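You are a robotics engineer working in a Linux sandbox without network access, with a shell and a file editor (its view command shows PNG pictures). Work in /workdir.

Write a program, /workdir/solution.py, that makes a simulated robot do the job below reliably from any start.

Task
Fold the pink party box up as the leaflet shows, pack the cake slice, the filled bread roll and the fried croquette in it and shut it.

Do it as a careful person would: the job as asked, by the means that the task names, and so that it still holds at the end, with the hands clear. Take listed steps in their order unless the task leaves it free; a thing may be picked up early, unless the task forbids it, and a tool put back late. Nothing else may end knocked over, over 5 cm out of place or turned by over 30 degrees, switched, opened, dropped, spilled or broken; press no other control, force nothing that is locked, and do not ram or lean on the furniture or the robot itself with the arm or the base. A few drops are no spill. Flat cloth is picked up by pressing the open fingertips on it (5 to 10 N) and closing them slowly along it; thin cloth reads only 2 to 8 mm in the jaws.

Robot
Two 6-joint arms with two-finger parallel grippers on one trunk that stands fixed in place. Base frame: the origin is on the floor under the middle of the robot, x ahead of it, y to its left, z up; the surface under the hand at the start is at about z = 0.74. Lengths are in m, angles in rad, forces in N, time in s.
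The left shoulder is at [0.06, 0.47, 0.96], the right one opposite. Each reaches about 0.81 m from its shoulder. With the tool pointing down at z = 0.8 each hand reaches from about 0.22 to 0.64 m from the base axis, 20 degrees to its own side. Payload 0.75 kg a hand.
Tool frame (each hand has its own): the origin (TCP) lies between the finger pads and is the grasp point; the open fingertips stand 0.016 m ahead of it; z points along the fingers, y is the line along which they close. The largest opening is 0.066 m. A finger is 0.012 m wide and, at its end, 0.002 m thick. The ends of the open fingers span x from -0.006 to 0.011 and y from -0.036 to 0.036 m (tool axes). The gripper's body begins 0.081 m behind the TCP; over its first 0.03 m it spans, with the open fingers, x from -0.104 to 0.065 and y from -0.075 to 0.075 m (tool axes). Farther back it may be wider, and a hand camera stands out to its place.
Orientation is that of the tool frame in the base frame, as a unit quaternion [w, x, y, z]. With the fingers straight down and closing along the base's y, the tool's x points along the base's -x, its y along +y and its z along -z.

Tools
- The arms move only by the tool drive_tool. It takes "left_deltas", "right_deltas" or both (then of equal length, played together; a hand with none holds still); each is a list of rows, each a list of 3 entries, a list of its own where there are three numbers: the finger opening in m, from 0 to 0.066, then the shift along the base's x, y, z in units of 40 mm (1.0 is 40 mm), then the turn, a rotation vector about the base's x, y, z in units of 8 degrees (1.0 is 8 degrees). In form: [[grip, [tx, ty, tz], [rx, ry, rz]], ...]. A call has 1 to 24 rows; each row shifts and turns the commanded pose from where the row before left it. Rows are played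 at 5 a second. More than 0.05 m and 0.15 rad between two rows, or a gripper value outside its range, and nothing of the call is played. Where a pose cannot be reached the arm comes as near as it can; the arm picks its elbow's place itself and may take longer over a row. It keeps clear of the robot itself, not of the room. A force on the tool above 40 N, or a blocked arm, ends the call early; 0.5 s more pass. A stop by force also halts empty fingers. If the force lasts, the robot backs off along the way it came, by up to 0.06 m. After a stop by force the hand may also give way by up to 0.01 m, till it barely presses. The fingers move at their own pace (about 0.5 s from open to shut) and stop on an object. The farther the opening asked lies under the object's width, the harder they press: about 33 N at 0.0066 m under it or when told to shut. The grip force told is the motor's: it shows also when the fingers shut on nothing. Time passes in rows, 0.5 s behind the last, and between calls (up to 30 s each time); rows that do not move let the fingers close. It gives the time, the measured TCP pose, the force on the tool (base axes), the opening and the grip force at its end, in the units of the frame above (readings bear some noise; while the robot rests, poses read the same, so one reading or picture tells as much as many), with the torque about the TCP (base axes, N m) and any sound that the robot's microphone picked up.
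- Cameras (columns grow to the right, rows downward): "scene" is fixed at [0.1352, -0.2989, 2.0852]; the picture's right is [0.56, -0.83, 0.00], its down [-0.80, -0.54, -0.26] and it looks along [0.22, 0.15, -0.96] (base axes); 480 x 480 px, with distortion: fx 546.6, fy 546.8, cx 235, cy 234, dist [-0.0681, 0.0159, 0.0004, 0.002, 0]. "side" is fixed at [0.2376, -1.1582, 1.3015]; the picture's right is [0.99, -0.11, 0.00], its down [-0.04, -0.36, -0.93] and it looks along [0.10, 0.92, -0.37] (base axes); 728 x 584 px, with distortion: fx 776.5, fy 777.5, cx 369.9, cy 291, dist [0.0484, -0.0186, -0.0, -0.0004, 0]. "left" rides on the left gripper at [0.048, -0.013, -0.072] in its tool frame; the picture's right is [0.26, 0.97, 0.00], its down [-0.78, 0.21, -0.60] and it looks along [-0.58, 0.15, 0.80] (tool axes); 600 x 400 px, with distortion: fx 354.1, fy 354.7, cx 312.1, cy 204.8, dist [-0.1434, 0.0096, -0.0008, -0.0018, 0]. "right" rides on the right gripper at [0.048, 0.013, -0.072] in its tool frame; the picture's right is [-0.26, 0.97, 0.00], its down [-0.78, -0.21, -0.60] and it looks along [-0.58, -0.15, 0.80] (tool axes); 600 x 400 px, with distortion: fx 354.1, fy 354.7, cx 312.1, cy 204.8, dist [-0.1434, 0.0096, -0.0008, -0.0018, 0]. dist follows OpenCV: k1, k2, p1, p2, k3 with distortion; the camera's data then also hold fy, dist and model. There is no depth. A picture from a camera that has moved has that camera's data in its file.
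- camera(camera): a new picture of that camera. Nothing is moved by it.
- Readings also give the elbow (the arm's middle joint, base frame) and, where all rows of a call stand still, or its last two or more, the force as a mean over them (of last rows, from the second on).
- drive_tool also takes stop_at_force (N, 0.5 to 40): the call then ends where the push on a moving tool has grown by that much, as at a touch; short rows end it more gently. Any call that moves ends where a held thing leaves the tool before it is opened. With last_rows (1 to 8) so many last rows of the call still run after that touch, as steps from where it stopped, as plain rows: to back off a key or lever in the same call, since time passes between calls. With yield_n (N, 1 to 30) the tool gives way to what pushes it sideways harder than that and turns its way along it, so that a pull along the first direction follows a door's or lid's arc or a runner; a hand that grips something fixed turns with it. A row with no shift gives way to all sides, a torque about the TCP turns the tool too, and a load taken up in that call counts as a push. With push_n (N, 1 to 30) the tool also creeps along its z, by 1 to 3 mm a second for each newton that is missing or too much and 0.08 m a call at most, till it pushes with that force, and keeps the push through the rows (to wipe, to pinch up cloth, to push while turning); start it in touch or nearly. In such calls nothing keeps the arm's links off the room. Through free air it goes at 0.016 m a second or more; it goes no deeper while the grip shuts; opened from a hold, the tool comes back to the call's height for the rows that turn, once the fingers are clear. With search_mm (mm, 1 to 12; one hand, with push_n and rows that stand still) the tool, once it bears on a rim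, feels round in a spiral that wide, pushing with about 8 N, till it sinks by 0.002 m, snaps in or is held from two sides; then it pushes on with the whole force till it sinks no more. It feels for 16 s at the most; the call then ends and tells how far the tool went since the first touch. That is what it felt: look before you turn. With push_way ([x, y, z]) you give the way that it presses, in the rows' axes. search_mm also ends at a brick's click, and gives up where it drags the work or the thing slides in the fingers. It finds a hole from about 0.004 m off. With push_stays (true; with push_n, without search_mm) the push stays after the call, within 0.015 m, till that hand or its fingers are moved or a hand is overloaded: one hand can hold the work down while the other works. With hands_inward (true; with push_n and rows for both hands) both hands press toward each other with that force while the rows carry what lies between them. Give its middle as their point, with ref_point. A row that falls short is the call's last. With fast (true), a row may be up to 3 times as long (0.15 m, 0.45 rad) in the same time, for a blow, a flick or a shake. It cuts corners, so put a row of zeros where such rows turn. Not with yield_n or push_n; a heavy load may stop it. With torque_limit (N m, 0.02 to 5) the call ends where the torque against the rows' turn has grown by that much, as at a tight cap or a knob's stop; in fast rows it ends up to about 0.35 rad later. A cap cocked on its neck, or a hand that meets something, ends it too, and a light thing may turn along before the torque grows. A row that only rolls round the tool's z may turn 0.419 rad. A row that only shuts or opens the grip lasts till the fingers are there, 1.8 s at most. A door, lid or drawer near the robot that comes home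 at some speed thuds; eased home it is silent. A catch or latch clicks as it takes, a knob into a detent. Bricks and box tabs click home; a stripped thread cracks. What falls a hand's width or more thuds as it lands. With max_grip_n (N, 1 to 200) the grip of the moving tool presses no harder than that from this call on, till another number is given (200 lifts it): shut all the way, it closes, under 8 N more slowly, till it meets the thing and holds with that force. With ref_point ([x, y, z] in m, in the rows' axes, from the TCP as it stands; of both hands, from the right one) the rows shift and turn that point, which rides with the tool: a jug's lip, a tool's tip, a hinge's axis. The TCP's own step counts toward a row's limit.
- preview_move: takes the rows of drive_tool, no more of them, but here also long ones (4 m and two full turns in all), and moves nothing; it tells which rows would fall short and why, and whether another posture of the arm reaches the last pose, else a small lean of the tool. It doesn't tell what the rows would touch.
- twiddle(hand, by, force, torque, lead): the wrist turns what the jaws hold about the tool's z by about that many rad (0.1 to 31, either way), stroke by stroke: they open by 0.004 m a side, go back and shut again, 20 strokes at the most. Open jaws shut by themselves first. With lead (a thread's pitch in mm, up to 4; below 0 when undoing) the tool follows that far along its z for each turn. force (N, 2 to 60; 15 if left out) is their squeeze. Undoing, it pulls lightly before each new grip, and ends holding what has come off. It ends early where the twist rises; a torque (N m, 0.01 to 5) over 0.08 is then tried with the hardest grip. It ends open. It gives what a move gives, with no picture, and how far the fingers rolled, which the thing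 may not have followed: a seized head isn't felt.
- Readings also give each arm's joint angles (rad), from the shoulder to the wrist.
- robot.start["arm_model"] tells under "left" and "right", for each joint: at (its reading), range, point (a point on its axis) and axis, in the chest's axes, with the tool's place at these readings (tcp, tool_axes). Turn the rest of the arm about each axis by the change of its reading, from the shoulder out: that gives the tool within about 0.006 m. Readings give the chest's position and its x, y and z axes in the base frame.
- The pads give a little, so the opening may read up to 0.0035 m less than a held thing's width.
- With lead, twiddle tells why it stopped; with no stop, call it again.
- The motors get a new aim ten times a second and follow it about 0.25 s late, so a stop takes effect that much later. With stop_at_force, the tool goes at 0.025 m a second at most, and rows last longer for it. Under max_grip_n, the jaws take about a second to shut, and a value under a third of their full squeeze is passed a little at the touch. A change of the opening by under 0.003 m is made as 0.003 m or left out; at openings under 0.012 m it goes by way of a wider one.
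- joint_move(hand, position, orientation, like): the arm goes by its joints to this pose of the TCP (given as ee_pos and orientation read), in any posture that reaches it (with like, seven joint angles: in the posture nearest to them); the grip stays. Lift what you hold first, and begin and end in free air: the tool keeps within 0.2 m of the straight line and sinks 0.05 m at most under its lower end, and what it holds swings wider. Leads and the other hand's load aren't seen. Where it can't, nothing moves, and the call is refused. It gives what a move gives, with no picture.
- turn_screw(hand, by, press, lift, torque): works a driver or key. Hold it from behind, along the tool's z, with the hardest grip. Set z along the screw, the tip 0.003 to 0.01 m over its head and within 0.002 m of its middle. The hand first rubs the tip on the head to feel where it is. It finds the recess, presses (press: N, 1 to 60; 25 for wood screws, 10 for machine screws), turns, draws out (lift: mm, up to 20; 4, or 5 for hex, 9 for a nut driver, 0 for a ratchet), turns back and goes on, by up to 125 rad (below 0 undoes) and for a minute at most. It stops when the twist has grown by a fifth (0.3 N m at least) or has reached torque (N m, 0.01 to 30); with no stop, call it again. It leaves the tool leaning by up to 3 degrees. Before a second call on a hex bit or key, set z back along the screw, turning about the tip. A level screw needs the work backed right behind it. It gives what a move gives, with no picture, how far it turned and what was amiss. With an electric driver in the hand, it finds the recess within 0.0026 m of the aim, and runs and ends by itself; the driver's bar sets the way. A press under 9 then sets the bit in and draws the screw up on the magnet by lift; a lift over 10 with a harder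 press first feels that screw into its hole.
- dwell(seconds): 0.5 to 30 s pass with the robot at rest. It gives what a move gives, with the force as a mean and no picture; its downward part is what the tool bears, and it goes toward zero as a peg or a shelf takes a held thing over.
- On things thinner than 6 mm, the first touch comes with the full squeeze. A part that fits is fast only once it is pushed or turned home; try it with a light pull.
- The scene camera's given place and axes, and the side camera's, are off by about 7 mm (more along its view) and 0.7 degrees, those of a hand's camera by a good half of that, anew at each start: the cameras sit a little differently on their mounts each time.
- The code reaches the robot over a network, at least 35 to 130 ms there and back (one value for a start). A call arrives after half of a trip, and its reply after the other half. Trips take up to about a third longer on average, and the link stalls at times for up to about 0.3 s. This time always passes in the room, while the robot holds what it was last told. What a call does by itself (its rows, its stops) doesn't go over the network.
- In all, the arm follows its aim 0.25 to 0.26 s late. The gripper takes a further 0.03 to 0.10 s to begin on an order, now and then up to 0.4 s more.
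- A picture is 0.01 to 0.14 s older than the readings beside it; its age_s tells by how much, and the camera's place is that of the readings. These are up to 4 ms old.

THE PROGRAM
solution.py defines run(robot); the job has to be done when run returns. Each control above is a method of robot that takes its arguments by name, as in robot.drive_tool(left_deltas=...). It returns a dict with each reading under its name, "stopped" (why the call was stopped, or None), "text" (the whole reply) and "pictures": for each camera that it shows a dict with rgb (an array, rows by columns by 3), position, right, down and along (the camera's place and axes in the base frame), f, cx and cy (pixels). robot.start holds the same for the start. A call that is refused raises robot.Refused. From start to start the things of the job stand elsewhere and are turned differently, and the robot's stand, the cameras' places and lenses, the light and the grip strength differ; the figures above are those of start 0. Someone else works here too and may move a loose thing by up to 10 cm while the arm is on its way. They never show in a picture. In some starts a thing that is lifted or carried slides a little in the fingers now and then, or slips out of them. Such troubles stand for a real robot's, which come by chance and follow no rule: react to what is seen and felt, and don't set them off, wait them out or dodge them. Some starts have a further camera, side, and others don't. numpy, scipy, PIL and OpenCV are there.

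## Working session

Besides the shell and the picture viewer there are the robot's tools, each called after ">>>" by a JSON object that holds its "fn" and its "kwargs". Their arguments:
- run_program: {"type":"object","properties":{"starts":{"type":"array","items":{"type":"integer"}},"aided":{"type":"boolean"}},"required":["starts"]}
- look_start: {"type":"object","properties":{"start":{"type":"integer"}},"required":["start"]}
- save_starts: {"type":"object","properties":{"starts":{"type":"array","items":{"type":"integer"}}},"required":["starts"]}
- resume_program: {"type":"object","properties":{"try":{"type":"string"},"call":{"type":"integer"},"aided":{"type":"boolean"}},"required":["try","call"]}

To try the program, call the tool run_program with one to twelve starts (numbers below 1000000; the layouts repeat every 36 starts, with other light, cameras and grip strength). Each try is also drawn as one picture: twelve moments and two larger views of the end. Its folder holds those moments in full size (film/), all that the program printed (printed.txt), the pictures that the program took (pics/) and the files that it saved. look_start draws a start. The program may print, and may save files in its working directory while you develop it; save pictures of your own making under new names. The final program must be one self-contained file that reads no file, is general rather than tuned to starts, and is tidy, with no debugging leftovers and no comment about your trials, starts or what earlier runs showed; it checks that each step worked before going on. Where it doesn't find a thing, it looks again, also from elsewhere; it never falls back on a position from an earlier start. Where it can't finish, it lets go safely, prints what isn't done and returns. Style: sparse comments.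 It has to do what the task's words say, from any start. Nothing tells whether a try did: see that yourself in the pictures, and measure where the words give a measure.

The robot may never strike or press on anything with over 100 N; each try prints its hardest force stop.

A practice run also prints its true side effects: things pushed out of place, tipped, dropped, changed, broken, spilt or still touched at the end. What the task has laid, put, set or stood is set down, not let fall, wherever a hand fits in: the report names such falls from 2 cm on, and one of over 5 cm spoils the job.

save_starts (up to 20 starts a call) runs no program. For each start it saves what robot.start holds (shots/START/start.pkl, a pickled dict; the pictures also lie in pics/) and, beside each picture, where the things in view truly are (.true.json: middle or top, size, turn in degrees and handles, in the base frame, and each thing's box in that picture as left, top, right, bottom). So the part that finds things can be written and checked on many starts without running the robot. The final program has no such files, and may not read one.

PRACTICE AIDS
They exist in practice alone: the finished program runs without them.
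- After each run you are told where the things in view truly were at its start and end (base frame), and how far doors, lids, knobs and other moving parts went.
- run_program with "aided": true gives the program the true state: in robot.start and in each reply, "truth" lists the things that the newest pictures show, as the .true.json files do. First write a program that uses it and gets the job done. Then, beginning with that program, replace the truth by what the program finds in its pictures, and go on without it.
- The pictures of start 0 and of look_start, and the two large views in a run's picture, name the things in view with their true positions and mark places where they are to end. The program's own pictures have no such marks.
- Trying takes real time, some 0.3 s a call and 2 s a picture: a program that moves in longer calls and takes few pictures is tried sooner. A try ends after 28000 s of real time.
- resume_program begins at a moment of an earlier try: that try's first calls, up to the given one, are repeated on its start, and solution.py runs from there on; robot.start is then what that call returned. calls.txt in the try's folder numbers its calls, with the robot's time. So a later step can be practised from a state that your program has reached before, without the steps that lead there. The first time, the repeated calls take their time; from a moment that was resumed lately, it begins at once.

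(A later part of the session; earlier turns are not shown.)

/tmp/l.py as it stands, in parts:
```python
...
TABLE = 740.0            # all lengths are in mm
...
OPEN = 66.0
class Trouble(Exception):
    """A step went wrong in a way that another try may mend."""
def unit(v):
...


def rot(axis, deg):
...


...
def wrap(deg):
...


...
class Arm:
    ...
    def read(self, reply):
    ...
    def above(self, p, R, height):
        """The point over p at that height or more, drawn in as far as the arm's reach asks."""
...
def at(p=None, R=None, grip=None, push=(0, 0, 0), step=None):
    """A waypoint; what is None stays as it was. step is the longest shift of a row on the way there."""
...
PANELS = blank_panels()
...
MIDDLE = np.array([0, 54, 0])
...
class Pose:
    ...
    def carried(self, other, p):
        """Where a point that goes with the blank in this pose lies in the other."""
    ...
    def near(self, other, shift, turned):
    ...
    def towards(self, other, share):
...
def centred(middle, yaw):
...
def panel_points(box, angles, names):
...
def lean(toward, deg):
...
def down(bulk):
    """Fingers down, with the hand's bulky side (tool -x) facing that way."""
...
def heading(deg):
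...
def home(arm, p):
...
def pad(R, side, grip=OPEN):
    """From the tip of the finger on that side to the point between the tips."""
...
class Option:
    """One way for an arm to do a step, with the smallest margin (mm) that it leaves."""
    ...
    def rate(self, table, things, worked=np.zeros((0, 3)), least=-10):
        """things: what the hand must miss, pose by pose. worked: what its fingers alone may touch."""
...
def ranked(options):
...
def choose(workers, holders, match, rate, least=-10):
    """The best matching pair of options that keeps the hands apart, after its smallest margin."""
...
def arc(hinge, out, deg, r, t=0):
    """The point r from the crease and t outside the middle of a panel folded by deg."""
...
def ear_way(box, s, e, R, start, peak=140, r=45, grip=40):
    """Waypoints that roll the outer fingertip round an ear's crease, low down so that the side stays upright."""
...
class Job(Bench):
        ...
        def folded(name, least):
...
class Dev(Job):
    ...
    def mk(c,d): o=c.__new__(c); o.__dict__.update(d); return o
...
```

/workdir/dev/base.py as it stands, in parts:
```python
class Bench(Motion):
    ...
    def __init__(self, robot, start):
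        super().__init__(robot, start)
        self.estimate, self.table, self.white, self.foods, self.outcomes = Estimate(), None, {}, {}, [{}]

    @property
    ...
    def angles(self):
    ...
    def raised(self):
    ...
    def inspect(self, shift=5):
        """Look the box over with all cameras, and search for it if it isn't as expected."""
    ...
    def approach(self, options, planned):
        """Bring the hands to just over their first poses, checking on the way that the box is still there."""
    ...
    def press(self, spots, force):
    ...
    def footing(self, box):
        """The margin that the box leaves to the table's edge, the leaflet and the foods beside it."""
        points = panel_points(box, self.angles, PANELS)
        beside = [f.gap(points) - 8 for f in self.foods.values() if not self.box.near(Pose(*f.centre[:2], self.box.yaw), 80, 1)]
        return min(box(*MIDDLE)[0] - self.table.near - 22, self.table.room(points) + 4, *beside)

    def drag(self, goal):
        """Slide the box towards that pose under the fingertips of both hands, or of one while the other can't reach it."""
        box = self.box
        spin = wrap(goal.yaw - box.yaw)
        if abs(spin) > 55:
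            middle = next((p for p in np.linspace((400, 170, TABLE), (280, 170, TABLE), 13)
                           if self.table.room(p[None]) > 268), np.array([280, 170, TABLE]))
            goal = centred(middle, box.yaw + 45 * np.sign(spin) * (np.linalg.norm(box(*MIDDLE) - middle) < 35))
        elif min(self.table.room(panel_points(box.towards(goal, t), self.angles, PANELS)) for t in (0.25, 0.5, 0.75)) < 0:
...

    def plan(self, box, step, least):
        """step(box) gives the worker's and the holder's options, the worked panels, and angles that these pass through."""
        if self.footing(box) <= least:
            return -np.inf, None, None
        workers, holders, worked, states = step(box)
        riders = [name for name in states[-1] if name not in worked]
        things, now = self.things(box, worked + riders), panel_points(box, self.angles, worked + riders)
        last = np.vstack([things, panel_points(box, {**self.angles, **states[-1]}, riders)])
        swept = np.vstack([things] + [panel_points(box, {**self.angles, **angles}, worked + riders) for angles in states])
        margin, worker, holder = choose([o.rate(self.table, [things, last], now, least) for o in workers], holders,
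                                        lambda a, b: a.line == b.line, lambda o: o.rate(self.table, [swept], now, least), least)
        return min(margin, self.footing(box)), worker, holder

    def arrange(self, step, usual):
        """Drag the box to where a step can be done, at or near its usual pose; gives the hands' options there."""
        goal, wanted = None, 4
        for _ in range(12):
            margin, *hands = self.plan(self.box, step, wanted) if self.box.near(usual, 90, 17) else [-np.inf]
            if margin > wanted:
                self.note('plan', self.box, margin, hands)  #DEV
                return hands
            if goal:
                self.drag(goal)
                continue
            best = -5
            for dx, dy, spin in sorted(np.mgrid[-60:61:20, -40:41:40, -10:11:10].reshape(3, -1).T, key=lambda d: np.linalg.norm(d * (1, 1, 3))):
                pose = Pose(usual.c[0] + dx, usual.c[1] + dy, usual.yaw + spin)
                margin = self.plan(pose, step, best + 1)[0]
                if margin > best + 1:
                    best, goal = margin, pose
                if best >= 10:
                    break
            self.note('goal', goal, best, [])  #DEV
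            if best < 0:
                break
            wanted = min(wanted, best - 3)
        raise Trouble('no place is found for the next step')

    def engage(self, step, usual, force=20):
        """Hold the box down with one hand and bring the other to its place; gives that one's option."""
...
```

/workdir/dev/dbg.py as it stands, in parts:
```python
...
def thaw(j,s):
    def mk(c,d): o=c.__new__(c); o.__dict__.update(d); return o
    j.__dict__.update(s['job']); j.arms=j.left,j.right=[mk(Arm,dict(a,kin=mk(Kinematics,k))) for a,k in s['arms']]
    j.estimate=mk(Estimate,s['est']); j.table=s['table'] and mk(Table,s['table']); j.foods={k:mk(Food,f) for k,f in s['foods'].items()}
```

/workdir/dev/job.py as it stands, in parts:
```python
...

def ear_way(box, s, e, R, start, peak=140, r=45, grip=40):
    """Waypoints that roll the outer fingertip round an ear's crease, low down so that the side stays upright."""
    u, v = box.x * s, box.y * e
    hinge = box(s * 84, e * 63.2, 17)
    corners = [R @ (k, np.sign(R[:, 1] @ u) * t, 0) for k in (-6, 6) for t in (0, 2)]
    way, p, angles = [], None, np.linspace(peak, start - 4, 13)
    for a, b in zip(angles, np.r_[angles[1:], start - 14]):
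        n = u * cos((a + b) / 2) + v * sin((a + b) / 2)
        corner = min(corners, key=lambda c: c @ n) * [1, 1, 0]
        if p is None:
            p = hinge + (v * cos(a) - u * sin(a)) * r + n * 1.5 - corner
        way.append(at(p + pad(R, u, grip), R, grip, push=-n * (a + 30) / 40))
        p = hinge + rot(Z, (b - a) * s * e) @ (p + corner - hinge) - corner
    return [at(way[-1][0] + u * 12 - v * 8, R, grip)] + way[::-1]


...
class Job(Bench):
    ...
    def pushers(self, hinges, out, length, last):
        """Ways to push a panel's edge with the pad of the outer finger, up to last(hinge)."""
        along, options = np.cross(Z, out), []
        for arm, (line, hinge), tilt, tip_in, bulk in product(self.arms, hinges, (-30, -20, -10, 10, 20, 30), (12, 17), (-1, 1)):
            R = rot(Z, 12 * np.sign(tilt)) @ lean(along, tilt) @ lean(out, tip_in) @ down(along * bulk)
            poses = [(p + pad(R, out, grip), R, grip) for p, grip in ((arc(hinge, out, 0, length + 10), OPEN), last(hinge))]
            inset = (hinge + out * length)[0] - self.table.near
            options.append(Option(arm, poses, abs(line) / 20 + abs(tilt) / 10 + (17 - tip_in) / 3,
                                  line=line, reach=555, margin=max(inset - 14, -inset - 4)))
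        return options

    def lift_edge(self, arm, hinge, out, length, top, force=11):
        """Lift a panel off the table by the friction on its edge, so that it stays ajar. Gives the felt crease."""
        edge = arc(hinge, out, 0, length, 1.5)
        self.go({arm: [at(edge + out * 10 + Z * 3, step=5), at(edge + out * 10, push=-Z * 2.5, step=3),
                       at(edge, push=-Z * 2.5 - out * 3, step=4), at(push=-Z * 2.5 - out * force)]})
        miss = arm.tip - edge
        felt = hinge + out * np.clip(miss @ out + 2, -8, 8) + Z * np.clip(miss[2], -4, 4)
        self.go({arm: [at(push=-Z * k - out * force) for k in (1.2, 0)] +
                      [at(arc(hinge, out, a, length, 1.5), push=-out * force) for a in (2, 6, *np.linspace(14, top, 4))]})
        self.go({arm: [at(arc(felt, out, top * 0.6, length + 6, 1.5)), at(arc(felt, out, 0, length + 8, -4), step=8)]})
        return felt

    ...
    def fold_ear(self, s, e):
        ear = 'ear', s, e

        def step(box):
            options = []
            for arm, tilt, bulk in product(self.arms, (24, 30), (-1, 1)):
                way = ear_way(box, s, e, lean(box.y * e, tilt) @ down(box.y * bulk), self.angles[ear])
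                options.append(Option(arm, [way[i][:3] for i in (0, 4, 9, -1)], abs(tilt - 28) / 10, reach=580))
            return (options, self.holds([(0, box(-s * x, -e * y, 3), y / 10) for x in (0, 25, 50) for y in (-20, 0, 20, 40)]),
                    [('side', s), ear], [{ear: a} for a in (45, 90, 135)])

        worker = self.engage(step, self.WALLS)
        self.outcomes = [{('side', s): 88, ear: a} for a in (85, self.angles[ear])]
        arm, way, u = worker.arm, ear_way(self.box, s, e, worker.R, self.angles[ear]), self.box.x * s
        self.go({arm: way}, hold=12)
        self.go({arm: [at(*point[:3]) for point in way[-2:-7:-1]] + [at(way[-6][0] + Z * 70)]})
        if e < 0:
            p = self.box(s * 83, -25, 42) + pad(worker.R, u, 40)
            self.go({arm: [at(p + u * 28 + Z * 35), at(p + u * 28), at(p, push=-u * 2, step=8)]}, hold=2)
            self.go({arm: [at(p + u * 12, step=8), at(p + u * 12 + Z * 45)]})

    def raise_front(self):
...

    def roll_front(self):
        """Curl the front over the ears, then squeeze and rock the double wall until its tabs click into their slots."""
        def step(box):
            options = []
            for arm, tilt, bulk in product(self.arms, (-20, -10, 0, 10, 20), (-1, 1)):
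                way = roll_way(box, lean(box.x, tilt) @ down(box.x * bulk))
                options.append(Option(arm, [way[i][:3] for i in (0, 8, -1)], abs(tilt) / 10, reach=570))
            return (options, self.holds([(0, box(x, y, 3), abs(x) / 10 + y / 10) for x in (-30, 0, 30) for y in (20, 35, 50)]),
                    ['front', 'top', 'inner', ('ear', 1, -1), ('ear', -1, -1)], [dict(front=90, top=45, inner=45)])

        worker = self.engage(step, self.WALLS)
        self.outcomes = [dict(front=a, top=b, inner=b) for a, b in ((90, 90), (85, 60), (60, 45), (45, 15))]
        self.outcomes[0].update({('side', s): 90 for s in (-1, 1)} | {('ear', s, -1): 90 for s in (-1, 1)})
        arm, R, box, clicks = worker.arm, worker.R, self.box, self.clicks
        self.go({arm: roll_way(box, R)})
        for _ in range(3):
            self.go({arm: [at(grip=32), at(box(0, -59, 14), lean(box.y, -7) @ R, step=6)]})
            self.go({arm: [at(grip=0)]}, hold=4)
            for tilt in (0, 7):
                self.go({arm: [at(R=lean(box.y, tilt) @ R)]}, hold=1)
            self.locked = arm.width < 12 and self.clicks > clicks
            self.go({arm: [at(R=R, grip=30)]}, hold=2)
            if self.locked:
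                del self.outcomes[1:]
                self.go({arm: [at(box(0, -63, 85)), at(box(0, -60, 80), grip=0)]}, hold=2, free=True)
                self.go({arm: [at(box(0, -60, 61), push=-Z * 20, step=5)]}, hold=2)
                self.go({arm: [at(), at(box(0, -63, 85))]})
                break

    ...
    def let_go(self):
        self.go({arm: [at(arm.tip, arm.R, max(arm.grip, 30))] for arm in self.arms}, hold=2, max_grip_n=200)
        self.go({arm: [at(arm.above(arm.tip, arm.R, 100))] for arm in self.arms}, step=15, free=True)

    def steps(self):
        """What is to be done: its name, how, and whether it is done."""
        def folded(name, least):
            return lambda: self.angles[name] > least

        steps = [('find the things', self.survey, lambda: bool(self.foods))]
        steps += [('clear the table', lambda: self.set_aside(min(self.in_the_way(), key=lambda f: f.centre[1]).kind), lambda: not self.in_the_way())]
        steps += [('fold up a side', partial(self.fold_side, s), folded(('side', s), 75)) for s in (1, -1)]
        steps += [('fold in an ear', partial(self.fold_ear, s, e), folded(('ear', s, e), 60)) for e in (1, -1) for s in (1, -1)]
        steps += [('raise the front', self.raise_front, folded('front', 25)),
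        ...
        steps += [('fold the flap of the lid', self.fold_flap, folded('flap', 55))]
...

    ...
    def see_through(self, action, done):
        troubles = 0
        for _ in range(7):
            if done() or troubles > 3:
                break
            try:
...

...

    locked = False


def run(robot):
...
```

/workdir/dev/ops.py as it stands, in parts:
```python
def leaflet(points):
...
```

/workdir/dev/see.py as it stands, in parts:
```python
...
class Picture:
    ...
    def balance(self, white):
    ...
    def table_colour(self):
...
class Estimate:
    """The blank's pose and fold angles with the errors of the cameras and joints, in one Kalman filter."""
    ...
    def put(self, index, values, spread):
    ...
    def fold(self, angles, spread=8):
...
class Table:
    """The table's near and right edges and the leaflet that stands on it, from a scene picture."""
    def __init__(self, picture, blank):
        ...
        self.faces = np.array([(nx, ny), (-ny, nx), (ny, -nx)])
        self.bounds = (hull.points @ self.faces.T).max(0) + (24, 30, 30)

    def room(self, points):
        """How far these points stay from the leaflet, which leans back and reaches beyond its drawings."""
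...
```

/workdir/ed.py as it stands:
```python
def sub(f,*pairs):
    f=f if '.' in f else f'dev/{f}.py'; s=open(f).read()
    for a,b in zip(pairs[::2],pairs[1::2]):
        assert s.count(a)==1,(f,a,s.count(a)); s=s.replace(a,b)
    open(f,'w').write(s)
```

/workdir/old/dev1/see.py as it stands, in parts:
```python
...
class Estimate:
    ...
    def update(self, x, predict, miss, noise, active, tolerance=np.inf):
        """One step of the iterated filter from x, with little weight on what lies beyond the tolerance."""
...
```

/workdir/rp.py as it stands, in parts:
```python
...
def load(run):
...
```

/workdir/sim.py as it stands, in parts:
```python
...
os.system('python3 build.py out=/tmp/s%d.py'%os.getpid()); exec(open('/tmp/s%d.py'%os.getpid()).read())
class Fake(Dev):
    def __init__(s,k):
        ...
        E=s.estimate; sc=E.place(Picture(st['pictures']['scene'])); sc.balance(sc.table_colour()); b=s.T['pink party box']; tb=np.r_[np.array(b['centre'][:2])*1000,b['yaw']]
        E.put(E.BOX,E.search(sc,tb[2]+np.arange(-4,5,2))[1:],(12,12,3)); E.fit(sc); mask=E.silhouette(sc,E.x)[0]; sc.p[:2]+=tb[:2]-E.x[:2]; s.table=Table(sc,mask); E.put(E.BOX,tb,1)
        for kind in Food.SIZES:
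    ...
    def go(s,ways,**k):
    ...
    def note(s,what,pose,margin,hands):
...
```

View /workdir/v/a.png

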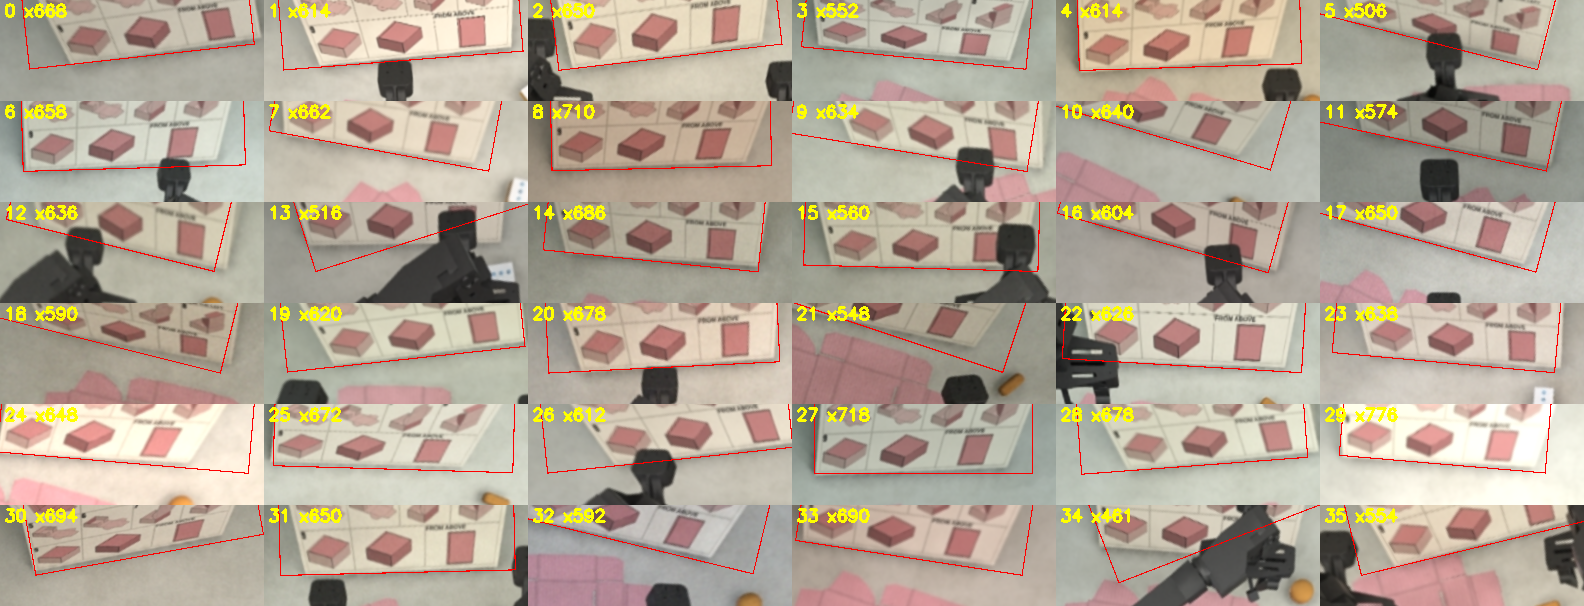

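```bash
cd /workdir && python3 - <<'E'
from ed import sub
sub('see',"(24, 30, 30)","(24, 45, 30)")
sub('base',"self.table.room(points) + 4, *beside","self.table.room(points), *beside",
"""        self.estimate, self.table, self.white, self.foods, self.outcomes = Estimate(), None, {}, {}, [{}]
""","""        self.estimate, self.table, self.white, self.foods = Estimate(), None, {}, {}
        self.outcomes, self.attempt, self.locked = [{}], 0, False
""")
s=open('dev/base.py').read()
a=s.index("    def drag(self, goal):"); b=s.index("    def plan(self, box, step, least):")
s=s[:a]+'''    def draggers(self, goal):
        """Rated ways for a hand to press on the flat card and go along with it to that pose."""
        box, half, options = self.box, self.box.towards(goal, 0.5), []
        things = [self.things(box), self.things(goal)]
        spots = [(*spot, 3) for name, spots in self.SPOTS.items() if name not in self.raised() for spot in spots]
        for arm, spot, deg, bulk in product(self.arms, spots, (20, 34), (0, 60, -60)):
            R = lean(heading(home(arm, half(*spot))), deg) @ down(heading(bulk))
            poses = [(b(*spot), b.R @ half.R.T @ R, 0) for b in (box, goal)]
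            options.append(Option(arm, poses, deg / 10 + abs(bulk) / 30 + np.linalg.norm(spot - MIDDLE) / 60, spot=np.array(spot),
                                  margin=min(p[0] for p, _, _ in poses) - self.table.near, shared=1, graze=9).rate(self.table, things))
        return options

    def drag(self, goal):
        """Slide the box towards that pose under the fingertips. It takes both hands to turn it."""
        def apart(a, b):
            return (a.arm is self.left and np.linalg.norm(a.spot - b.spot) >= 135
                    and min((p[0] - q[0])[1] for p, q in zip(a.poses, b.poses)) > 90)

        box = self.box
        spin = wrap(goal.yaw - box.yaw)
        if abs(spin) > 55:
            hubs = np.linspace((400, 80, TABLE), (280, 80, TABLE), 13)
            hub = next((p for p in hubs if self.table.room(p[None]) > 268), hubs[-1])
            goal = centred(hub, box.yaw + 45 * np.sign(spin) * (np.linalg.norm(box(*MIDDLE) - hub) < 45))
        elif min(self.table.room(panel_points(box.towards(goal, t), self.angles, PANELS)) for t in (0.25, 0.5, 0.75)) < -4:
            goal = centred(goal(*MIDDLE), box.yaw)
        for goal in (goal, box.towards(goal, 0.5), centred(goal(*MIDDLE), box.yaw)):
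            options = self.draggers(goal)
            margin, *hands = choose(options, options, apart, lambda o: o)
            if margin > 0:
                break
        else:
            hands = [o for o in ranked(options) if np.linalg.norm(o.spot - MIDDLE) < 120 and o.margin > 0][:1]
        if not hands:
            raise Trouble('the box is out of reach')
        self.note('drag', goal, margin, hands)  #DEV
        self.approach(hands, box)
        path = [self.box.towards(goal, t) for t in np.linspace(0, 1, 5)]
        self.press({o.arm: path[0](*o.spot) for o in hands}, 7)
        self.estimate.put(Estimate.BOX, np.r_[goal.c[:2], goal.yaw], (12, 12, 4 if len(hands) == 2 else 10))
        ways = {o.arm: [at(np.r_[b(*o.spot)[:2], o.arm.tip[2]], b.R @ box.R.T @ o.R, step=10,
                           push=5 * unit(b(*o.spot) - a(*o.spot) + 1e-6) - Z * 7) for a, b in zip(path, path[1:])] for o in hands}
        self.go({o.arm: ways[o.arm] + [at(push=-Z * 7), at(), at(goal(*o.spot) + Z * 20, step=10)] for o in hands})
        self.inspect(0)

'''+s[b:]
open('dev/base.py','w').write(s)
sub('base',"""            best = -5
""","""            best = -7
""","            if best < 0:\n                break\n","            if not goal:\n                break\n",
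"        for _ in range(12):\n            margin, *hands = self.plan(self.box, step, wanted)","        for _ in range(14):\n            margin, *hands = self.plan(self.box, step, wanted)",
"""            if goal:
                self.drag(goal)
                continue
""","""            if goal:
                wanted -= 2 * (self.box.near(goal, 20, 8) and wanted > -6)
                self.drag(goal)
                continue
""")
sub('job',"peak=140","peak=155","push=-n * (a + 30) / 40","push=-n * (a + 30) / 130",
"""        arm, way, u = worker.arm, ear_way(self.box, s, e, worker.R, self.angles[ear]), self.box.x * s
""","""        arm, way = worker.arm, ear_way(self.box, s, e, worker.R, min(self.angles[ear], 70))
""",
"""        if e < 0:
            p = self.box(s * 83, -25, 42) + pad(worker.R, u, 40)
            self.go({arm: [at(p + u * 28 + Z * 35), at(p + u * 28), at(p, push=-u * 2, step=8)]}, hold=2)
            self.go({arm: [at(p + u * 12, step=8), at(p + u * 12 + Z * 45)]})
""","",
"[{('side', s): 88, ear: a} for a in (85, self.angles[ear])]","[{('side', s): 82, ear: a} for a in (87, self.angles[ear])]",
"""    def roll_front(self):
""","""    def square_side(self, s):
        \"\"\"Pinch a side, which stands it upright; the box is free to slide between the fingers.\"\"\"
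        box, side = self.box, ('side', s)
        things, worked = [self.things(box, [side])], panel_points(box, self.angles, [side])
        options = ranked(Option(arm, [(box(s * 83, y, 26), lean(box.y, tilt) @ down(box.y * bulk), 56)], abs(y) / 10 + abs(tilt) / 10)
                         .rate(self.table, things, worked)
                         for arm, y, tilt, bulk in product(self.arms, (0, -20, 20), range(-36, 37, 12), (-1, 1)))
        if not options:
            self.drag(self.WALLS)
            raise Trouble('a side is out of reach')
        o = options[0]
        self.note('square', box, o.margin, [o])  #DEV
        self.approach([o], box)
        p = box.carried(self.box, o.p)
        self.go({o.arm: [at(p, step=8), at(grip=20), at(grip=0)]}, hold=5, max_grip_n=8)
        self.estimate.fold({side: 90}, 2)
        self.go({o.arm: [at(grip=30)]}, hold=2, max_grip_n=200)
        self.go({o.arm: [at(p - o.R[:, 2] * 55, step=15)]})

    def roll_front(self):
""",
"""        worker = self.engage(step, self.WALLS)
        self.outcomes = [dict(front=a, top=b, inner=b) for a, b in ((90, 90), (85, 60), (60, 45), (45, 15))]
        self.outcomes[0].update({('side', s): 90 for s in (-1, 1)} | {('ear', s, -1): 90 for s in (-1, 1)})
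""","""        for s in (1, -1):
            self.square_side(s)
        self.inspect()
        worker = self.engage(step, self.WALLS)
        self.outcomes = [dict(front=a, top=b, inner=c) for a, b, c in ((90, 90, 90), (50, 30, 70), (47, 12, 45), (45, 12, 12))]
""",
"""                del self.outcomes[1:]
""","""                del self.outcomes[1:]
                self.estimate.fold({name: 90 for s in (-1, 1) for name in (('side', s), ('ear', s, -1))}, 1)
""",
"R = rot(Z, 12 * np.sign(tilt))","R = rot(Z, (20, 12, 26)[self.attempt % 3] * np.sign(tilt))",
"def lift_edge(self, arm, hinge, out, length, top, force=11):","def lift_edge(self, arm, hinge, out, length, top):",
"        edge = arc(hinge, out, 0, length, 1.5)\n","        edge, force = arc(hinge, out, 0, length, 1.5), (10, 13, 8)[self.attempt % 3]\n",
"""        self.go({arm: [at(arm.tip, arm.R, max(arm.grip, 30))] for arm in self.arms}, hold=2, max_grip_n=200)
        self.go({arm: [at(arm.above(arm.tip, arm.R, 100))] for arm in self.arms}, step=15, free=True)
""","""        \"\"\"Open a hand that holds something, and draw both back along their fingers.\"\"\"
        self.go({arm: [at(arm.tip, arm.R, min(arm.width + 16, OPEN) if arm.width > arm.grip + 1.2 else None)] for arm in self.arms},
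                hold=3, max_grip_n=200)
        back = {arm: arm.tip - arm.R[:, 2] * np.clip(TABLE + 90 - arm.tip[2], 0, 70) for arm in self.arms}
        self.go({arm: [at(arm.above(p, arm.R, 0)), at(arm.above(p, arm.R, 100))] for arm, p in back.items()}, step=15, free=True)
""",
"""        for _ in range(7):
            if done() or troubles > 3:
""","""        for self.attempt in range(8):
            if done() or troubles > 4:
""","\n    locked = False\n","",
"folded(('ear', s, e), 60))","folded(('ear', s, e), 76 - 6 * e))")
sub('dbg',"s['table'] and mk(Table,s['table']);","s['table'] and mk(Table,s['table']); j.attempt=0; j.locked=getattr(j,'locked',False)\n    if hasattr(j.table,'leaflet'): f=j.table.leaflet[j.table.leaflet[:,0].argmin()]; j.table.faces=np.array([f[:2]]*3); j.table.bounds=np.full(3,24-f[2])\n   ")
sub('sim.py',"s.table=Table(sc,mask);","s.table=Table(*clear(k,sc,mask));","class Fake(Dev):","""def clear(k,sc,mask):
    if k in (13,34):
        d=json.load(open(f'runs/065_start{k}/pics/002_scene.json')); d['rgb']=cv2.imread(f'runs/065_start{k}/pics/002_scene.png')[...,::-1]; p=Picture(d); p.p,p.R=sc.p,sc.R; p.balance(p.table_colour()); return p,mask
    return sc,mask
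class Fake(Dev):""")
E
export OMP_NUM_THREADS=1; (python3 sim.py 3 27 29 -v > /tmp/s1.txt 2>&1 & python3 sim.py 34 13 5 > /tmp/s2.txt 2>&1; wait); grep -v "^plan\|^==" /tmp/s1.txt | cut -c1-130 | head -70; cut -c1-200 /tmp/s2.txt
```

```text
--- 3 near 182 right -500
carry bread roll 25 j5 0
carry croquette 37 j7 0
carry cake slice 18 platform 2
goal [360. 135.  12.] m=19
drag [334. 172. 160.] m=4 l:12(j7) c=4 z=[ 0.3 -0.2] b=[1. 0.] [-105    0    3] r:4(platform) c=4 z=[0.1 0.3] b=[ 1. -0.] [  0 165
drag [308. 131. 160.] m=-5 l:13(j7) c=4 z=[ 0.2 -0.2] b=[1. 0.] [-105    0    3]
drag [339. 103. 115.] m=3 l:3(j7) c=5 z=[ 0.3 -0.1] b=[0.9 0.4] [   0 -100    3] r:11(j7) c=5 z=[0.1 0.5] b=[0.9 0.3] [-105    0  
drag [344.  82.  92.] m=16 l:16(j7) c=6 z=[ 0.3 -0.2] b=[0.9 0.2] [   0 -165    3] r:18(j7) c=4 z=[0.1 0.3] b=[1.  0.2] [-105    0
drag [330.  44.  48.] m=5 l:5(j7) c=4 z=[ 0.3 -0.1] b=[0.9 0.4] [105   0   3] r:9(j7) c=6 z=[0.1 0.5] b=[0.9 0.3] [   0 -100    3]
drag [360. 135.  12.] m=15 l:15(j7) c=4 z=[ 0.3 -0.1] b=[0.9 0.3] [105   0   3] r:25(j7) c=5 z=[0.1 0.3] b=[0.9 0.3] [   0 -100   
goal [418.  20.   2.] m=10
drag [418.  20.   2.] m=9 l:9(j7) c=3 z=[ 0.2 -0.2] b=[1.  0.1] [  0 -30   3] r:11(j7) c=6 z=[0.2 0.3] b=[1.  0.1] [   0 -165    3
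square [418.  20.   2.] m=19 l:19(j7) c=2 z=[ 0.  -0.4] b=[-0.   0.9] 0
square [418.  20.   2.] m=33 l:33(j7) c=0 z=[0. 0.] b=[ 0. -1.] 0
goal [ 408. -125.    2.] m=15
drag [ 408. -125.    2.] m=7 l:7(j7) c=4 z=[ 0.2 -0.2] b=[1. 0.] [  0 165   3] r:9(things) c=3 z=[0.2 0.3] b=[ 1. -0.] [ 0 15  3]
   ! fold_over hands=-8.0
   ! fold_over hands=-8.0
goal [385.  10.   0.] m=15
drag [385.  10.   0.] m=5 l:5(j7) c=4 z=[ 0.2 -0.2] b=[1. 0.] [  0 165   3] r:10(things) c=3 z=[0.2 0.3] b=[ 1. -0.] [ 0 15  3]
carry cake slice 6 things 4
carry bread roll 9 things 2
carry croquette 0 things 2
   ! carry rlim=-0.8
   ! carry rlim=-0.8
   ! carry rlim=-0.8
   ! carry rlim=-0.8
--- 3: drags 9 robot 738s cpu 88s
--- 27 near 282 right -452
carry bread roll 21 things 0
carry croquette 26 j7 3
carry cake slice 26 j7 8
goal [360. 135.  12.] m=19
drag [ 389.  133. -168.] m=-9 l:23(j7) c=4 z=[ 0.2 -0.2] b=[1. 0.] [  0 165   3]
drag [ 429.  125. -213.] m=15 l:15(j7) c=3 z=[ 0.3 -0.1] b=[0.9 0.4] [ 0 15  3] r:23(j7) c=4 z=[0.1 0.3] b=[0.9 0.3] [  0 165   3]
drag [ 453.   91. -258.] m=8 l:8(j7) c=4 z=[ 0.3 -0.1] b=[0.9 0.4] [105   0   3] r:20(j7) c=3 z=[0.  0.3] b=[0.9 0.4] [ 0 90  3]
drag [ 445.   51. -303.] m=12 l:12(j7) c=4 z=[ 0.3 -0.1] b=[0.9 0.4] [105   0   3] r:20(j7) c=4 z=[0.1 0.3] b=[0.9 0.3] [-105    0
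drag [360. 135.  12.] m=14 l:18(j7) c=4 z=[ 0.3 -0.1] b=[0.9 0.4] [105   0   3] r:14(j7) c=6 z=[0.2 0.5] b=[0.9 0.3] [   0 -100   
goal [458.  20.   2.] m=9
drag [458.  20.   2.] m=9 l:9(j7) c=3 z=[ 0.2 -0.2] b=[1.  0.1] [  0 -30   3] r:15(j7) c=6 z=[0.2 0.3] b=[1.  0.1] [   0 -165    3
goal [398.  60.   2.] m=11
drag [398.  60.   2.] m=13 l:20(things) c=5 z=[ 0.2 -0.3] b=[ 0.5 -0.8] [  0 -30   3] r:13(j7) c=6 z=[0.3 0.2] b=[ 1. -0.] [   0 -
goal [358.  20.  -8.] m=7
drag [358.  20.  -8.] m=8 l:8(j7) c=3 z=[ 0.3 -0.2] b=[1.  0.1] [ 0 90  3] r:11(j7) c=5 z=[0.2 0.3] b=[1.  0.1] [   0 -100    3]
square [358.  20.  -8.] m=19 l:19(j7) c=1 z=[-0.  -0.2] b=[-0.1 -1. ] 0
square [358.  20.  -8.] m=11 l:11(platform) c=0 z=[0. 0.] b=[-0.1 -1. ] 0
goal [ 408. -125.    2.] m=22
drag [ 408. -125.    2.] m=5 l:5(j7) c=4 z=[ 0.2 -0.3] b=[ 1.  -0.1] [  0 165   3] r:13(things) c=3 z=[0.2 0.3] b=[ 1.  -0.1] [ 0 
goal [ 408. -125.   -8.] m=10
drag [ 408. -125.   -8.] m=10 l:20(j7) c=4 z=[ 0.2 -0.2] b=[1.  0.1] [  0 165   3] r:10(things) c=3 z=[0.2 0.3] b=[1.  0.1] [ 0 15
goal [385.  10.   0.] m=15
drag [385.  10.   0.] m=4 l:4(j7) c=4 z=[ 0.2 -0.3] b=[ 1. -0.] [  0 165   3] r:13(j7) c=3 z=[0.2 0.3] b=[ 1.  -0.1] [ 0 15  3]
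carry cake slice 6 things 4
carry bread roll 9 things 2
carry croquette 0 things 2
--- 27: drags 11 robot 788s cpu 201s
--- 29 near 286 right -448
carry bread roll 35 j7 0
carry croquette 21 j7 3
carry cake slice 24 j7 0
goal [360. 135.  12.] m=19
drag [444. 225. 176.] m=3 l:20(j7) c=4 z=[ 0.3 -0.1] b=[0.9 0. ] [-105    0    3] r:3(j7) c=6 z=[0.3 0.4] b=[ 0.9 -0.1] [  0 230  
drag [404. 134. 176.] m=12 l:20(j7) c=4 z=[ 0.3 -0.2] b=[1. 0.] [-105    0    3] r:12(j7) c=4 z=[0.2 0.3] b=[ 1. -0.] [  0 165   3
drag [441. 115. 131.] m=16 l:16(j7) c=3 z=[ 0.3 -0.1] b=[0.9 0.4] [ 0 15  3] r:24(j7) c=4 z=[0.1 0.3] b=[0.9 0.4] [  0 165   3]
drag [454.  76.  86.] m=9 l:9(j7) c=4 z=[ 0.3 -0.1] b=[0.9 0.4] [105   0   3] r:17(j7) c=3 z=[0.  0.3] b=[0.9 0.4] [ 0 90  3]
drag [435.  39.  41.] m=15 l:15(j7) c=3 z=[ 0.3 -0.2] b=[0.9 0.4] [ 0 90  3] r:22(j7) c=4 z=[0.1 0.3] b=[0.9 0.3] [-105    0    3]
drag [360. 135.  12.] m=16 l:16(j7) c=4 z=[ 0.3 -0.1] b=[0.9 0.3] [105   0   3] r:21(j7) c=5 z=[0.1 0.3] b=[1.  0.2] [   0 -100   
goal [458.  20.   2.] m=9
drag [458.  20.   2.] m=10 l:10(j7) c=3 z=[ 0.2 -0.2] b=[1.  0.1] [  0 -30   3] r:15(j7) c=6 z=[0.2 0.3] b=[1.  0.1] [   0 -165   
--- 34 near 190 right -608
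   ! carry rlim=-0.8
   ! carry rlim=-0.5
   ! carry rlim=-0.5
   ! carry rlim=-0.5
drag [320. 134.  -9.] m=2 l:13(j7) c=4 z=[ 0.2 -0.2] b=[1. 0.] [105   0   3] r:2(platform) c=6 z=[0.2 0.3] b=[ 1. -0.] [   0 -165    3]
goal [378. 100.  12.] m=-4
drag [378. 100.  12.] m=8 l:8(j7) c=3 z=[ 0.2 -0.3] b=[1. 0.] [  0 -30   3] r:19(j7) c=6 z=[0.2 0.3] b=[ 1. -0.] [   0 -165    3]
plan [378. 100.  12.] m=-4 r:-2(platform) c=5 z=[-0.1  0.5] b=[-0.5  0.7] 0 l:9(things) c=7 z=[ 0.2 -0.5] b=[ 0.1 -0.8] 0
   ! approach rplat=-2.4
   ! lift_edge rplat=-2.4
   ! lift_edge rplat=-2.4
   ! fold_over rplat=-1.4 hands=-8.0
   ! fold_over hands=-7.1
goal [378. 100.  -8.] m=6
plan [378. 100.  -8.] m=6 l:10(things) c=0 z=[-0.1 -0.5] b=[-0.1 -0.9] 0 r:17(j7) c=3 z=[0.3 0.5] b=[ 0.4 -0.9] 0
drag [358.  60.  -8.] m=7 l:13(things) c=3 z=[ 0.2 -0.3] b=[1. 0.] [  0 -30   3] r:7(j7) c=6 z=[0.2 0.3] b=[ 1. -0.] [   0 -165    3]
drag [398.  60.   2.] m=8 l:17(j7) c=5 z=[ 0.2 -0.3] b=[ 0.4 -0.9] [  0 -30   3] r:8(j7) c=6 z=[0.2 0.2] b=[ 1.  -0.1] [   0 -165    3]
goal [358.  20.  -8.] m=7
drag [358.  20.  -8.] m=8 l:8(j7) c=3 z=[ 0.3 -0.2] b=[1.  0.1] [ 0 90  3] r:11(j7) c=5 z=[0.2 0.3] b=[1.  0.1] [   0 -100    3]
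plan [358.  20.  -8.] m=7 r:7(reach) c=1 z=[-0.2  0.3] b=[-1.  -0.2] 0 l:7(things) c=6 z=[-0.2 -0.5] b=[0.2 0.8] 0
plan [358.  20.  -8.] m=6 r:13(things) c=0 z=[0. 0.] b=[-1.   0.1] 0 l:6(things) c=8 z=[ 0.1 -0.6] b=[-0.8 -0.6] 0
drag [ 388. -125.   12.] m=7 l:7(j7) c=4 z=[ 0.2 -0.3] b=[ 1.  -0.1] [  0 165   3] r:11(things) c=3 z=[0.2 0.2] b=[ 1.  -0.2] [ 0 15  3]
   ! fold_over hands=-2.8
   ! fold_over hands=-2.3
   ! lift_edge hands=-0.5
   ! fold_over hands=-7.7
   ! fold_over hands=-5.1
   ! travel<inspect hands=-1.9
drag [385.  10.   0.] m=5 l:5(j7) c=4 z=[ 0.2 -0.3] b=[ 1. -0.] [  0 165   3] r:11(j7) c=3 z=[0.2 0.3] b=[ 1.  -0.1] [ 0 15  3]
   ! carry rlim=-0.8
   ! carry rlim=-0.8
   ! carry rlim=-0.8
   ! carry rlim=-0.8
carry croquette 0 things 2
--- 34: drags 11 robot 751s cpu 148s
--- 13 near 186 right -508
drag [341. 134.  -8.] m=-3 l:16(j7) c=4 z=[ 0.2 -0.3] b=[1. 0.] [105   0   3]
plan [418.  20.   2.] m=4 r:13(j7) c=1 z=[0.2 0.2] b=[ 0.9 -0.3] 0 l:4(things) c=6 z=[ 0.5 -0.2] b=[-0.9  0. ] 0
drag [ 408. -125.    2.] m=7 l:7(j7) c=4 z=[ 0.2 -0.2] b=[1. 0.] [  0 165   3] r:9(things) c=3 z=[0.2 0.3] b=[ 1. -0.] [ 0 15  3]
   ! fold_over hands=-8.0
   ! fold_over hands=-8.0
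drag [385.  10.   0.] m=5 l:5(j7) c=4 z=[ 0.2 -0.2] b=[1. 0.] [  0 165   3] r:10(things) c=3 z=[0.2 0.3] b=[ 1. -0.] [ 0 15  3]
carry croquette 0 things 2
--- 13: drags 5 robot 639s cpu 80s
--- 5 near 186 right -400
drag [340. 135.  22.] m=7 l:7(j7) c=4 z=[ 0.2 -0.2] b=[ 0.9 -0.1] [105   0   3] r:22(j7) c=6 z=[0.2 0.3] b=[ 1.  -0.2] [   0 -165    3]
goal [398.  60.  12.] m=6
plan [398.  60.  12.] m=6 r:6(things) c=3 z=[-0.   0.6] b=[ 0.5 -0.7] 0 l:8(things) c=7 z=[ 0.1 -0.5] b=[ 0.  -0.8] 0
   ! fold_over hands=-0.2
   ! fold_over hands=-0.2
plan [418.  60.  12.] m=6 r:6(j7) c=3 z=[0.5 0.2] b=[ 0.9 -0.1] 0 l:6(things) c=6 z=[-0.2 -0.5] b=[0.1 0.8] 0
plan [418.  60.  12.] m=6 r:8(things) c=2 z=[0.3 0.1] b=[-0.9 -0.2] 0 l:6(things) c=8 z=[ 0.1 -0.5] b=[-0.7 -0.7] 0
drag [ 388. -125.    2.] m=1 l:1(j7) c=4 z=[ 0.3 -0.2] b=[1.  0.1] [  0 165   3] r:11(things) c=3 z=[0.2 0.3] b=[1.  0.1] [ 0 15  3]
   ! fold_over hands=-8.0
   ! fold_over hands=-8.0
drag [385.  10.   0.] m=5 l:5(j7) c=4 z=[ 0.2 -0.2] b=[1. 0.] [  0 165   3] r:10(things) c=3 z=[0.2 0.3] b=[ 1. -0.] [ 0 15  3]
   ! carry rlim=-0.8
   ! carry rlim=-0.8
   ! carry rlim=-0.8
   ! carry rlim=-0.8
carry croquette 0 things 2
--- 5: drags 9 robot 749s cpu 97s
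```

```bash
cd /workdir && python3 - <<'E'
from ed import sub
sub('job',"""            poses = [(p + pad(R, out, grip), R, grip) for p, grip in ((arc(hinge, out, 0, length + 10), OPEN), last(hinge))]
""","""            tips = (arc(hinge, out, 0, length + 10), OPEN), (arc(hinge, out, 90, length - 14), 59), last(hinge)
            poses = [(p + pad(R, out, grip), R, grip) for p, grip in tips]
""")
sub('base',"o.rate(self.table, [things, last], now, least)","o.rate(self.table, [things, things, last], now, least)")
E
python3 build.py from=065_start0:9 film=square_side,roll_front
```

```text
resume 065_start0 call 275
```

>>> {"fn": "resume_program", "kwargs": {"try": "065_start0", "call": 275, "aided": true}}

```text
start 0: the program ran to its end; ended at 1493 s after 452 calls; force stops 0; side effects: none; picture: runs/070_start0/film.png
truly, at the start (base frame, m): pink party box middle [0.442, 0.023, 0.741], turned 6.0 degrees; cake slice middle [0.299, -0.232, 0.754], turned -64.0 degrees; pink party box inside top [0.442, 0.025, 0.743], turned 6.0 degrees; filled bread roll middle [0.508, -0.228, 0.754], turned -114.0 degrees; fried croquette middle [0.609, -0.286, 0.75], turned 136.0 degrees; pink party box left side middle [0.332, 0.012, 0.741], turned to -0.0 degrees (shut 90.0, open 0.0); pink party box inner wall middle [0.459, -0.136, 0.741], turned to -0.0 degrees (shut 90.0, open 0.0); pink party box left front ear middle [0.342, -0.08, 0.741], turned to -0.0 degrees (shut 90.0, open 0.0); pink party box left back ear middle [0.322, 0.104, 0.741], turned to 0.0 degrees (shut 90.0, open 0.0); pink party box wall top middle [0.455, -0.104, 0.741], turned to -0.0 degrees (shut 90.0, open 0.0); pink party box front wall middle [0.452, -0.072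, 0.741], turned to -0.0 degrees (shut 90.0, open 0.0); pink party box back wall middle [0.432, 0.119, 0.741], turned to -0.0 degrees (shut 90.0, open 0.0); pink party box left lid wing middle [0.324, 0.201, 0.741], turned to 0.0 degrees (shut 90.0, open 0.0); pink party box lid middle [0.422, 0.209, 0.741], turned to -0.0 degrees (shut 90.0, open 0.0); pink party box right side middle [0.552, 0.035, 0.741], turned to -0.0 degrees (shut 90.0, open 0.0); pink party box right front ear middle [0.562, -0.057, 0.741], turned to -0.0 degrees (shut 90.0, open 0.0)
truly, at the end (base frame, m): pink party box middle [0.403, -0.046, 0.741], turned -3.0 degrees; cake slice middle [0.451, -0.08, 0.757], turned -4.0 degrees; pink party box inside top [0.403, -0.044, 0.743], turned -3.0 degrees; filled bread roll middle [0.361, -0.074, 0.757], turned 82.0 degrees; fried croquette middle [0.416, -0.026, 0.753], turned 133.0 degrees
truly, parts that move: pink party box left side turns from 90 (shut) to 0 (open) degrees: -0 at the start, -0 to 91.9 on the way, 91.1 at the end; pink party box inner wall turns from 90 (shut) to 0 (open) degrees: -0 at the start, -0 to 109.9 on the way, 85.4 at the end; pink party box left front ear turns from 90 (shut) to 0 (open) degrees: -0 at the start, -0 to 90.1 on the way, 89.6 at the end; pink party box left back ear turns from 90 (shut) to 0 (open) degrees: 0 at the start, 0 to 153.2 on the way, 89.8 at the end; pink party box wall top turns from 90 (shut) to 0 (open) degrees: -0 at the start, -0 to 96.6 on the way, 93.9 at the end; pink party box front wall turns from 90 (shut) to 0 (open) degrees: -0 at the start, -0 to 90.5 on the way, 89.5 at the end; pink party box back wall turns from 90 (shut) to 0 (open) degrees: -0 at the start, -2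 to 75.7 on the way, 23.1 at the end; pink party box left lid wing turns from 90 (shut) to 0 (open) degrees: 0 at the start, 0 to 172 on the way, 101.1 at the end
9 trying again: something is in the way of the fingers
16 trying again: no place is found for the next step
16 trying again: the box is not found
16 while looking again: the box is not found
16 while looking again: the box is not found
16 trying again: the box has moved
16 while looking again: the box is not found
16 NOT DONE shut the lid cpu 133
```

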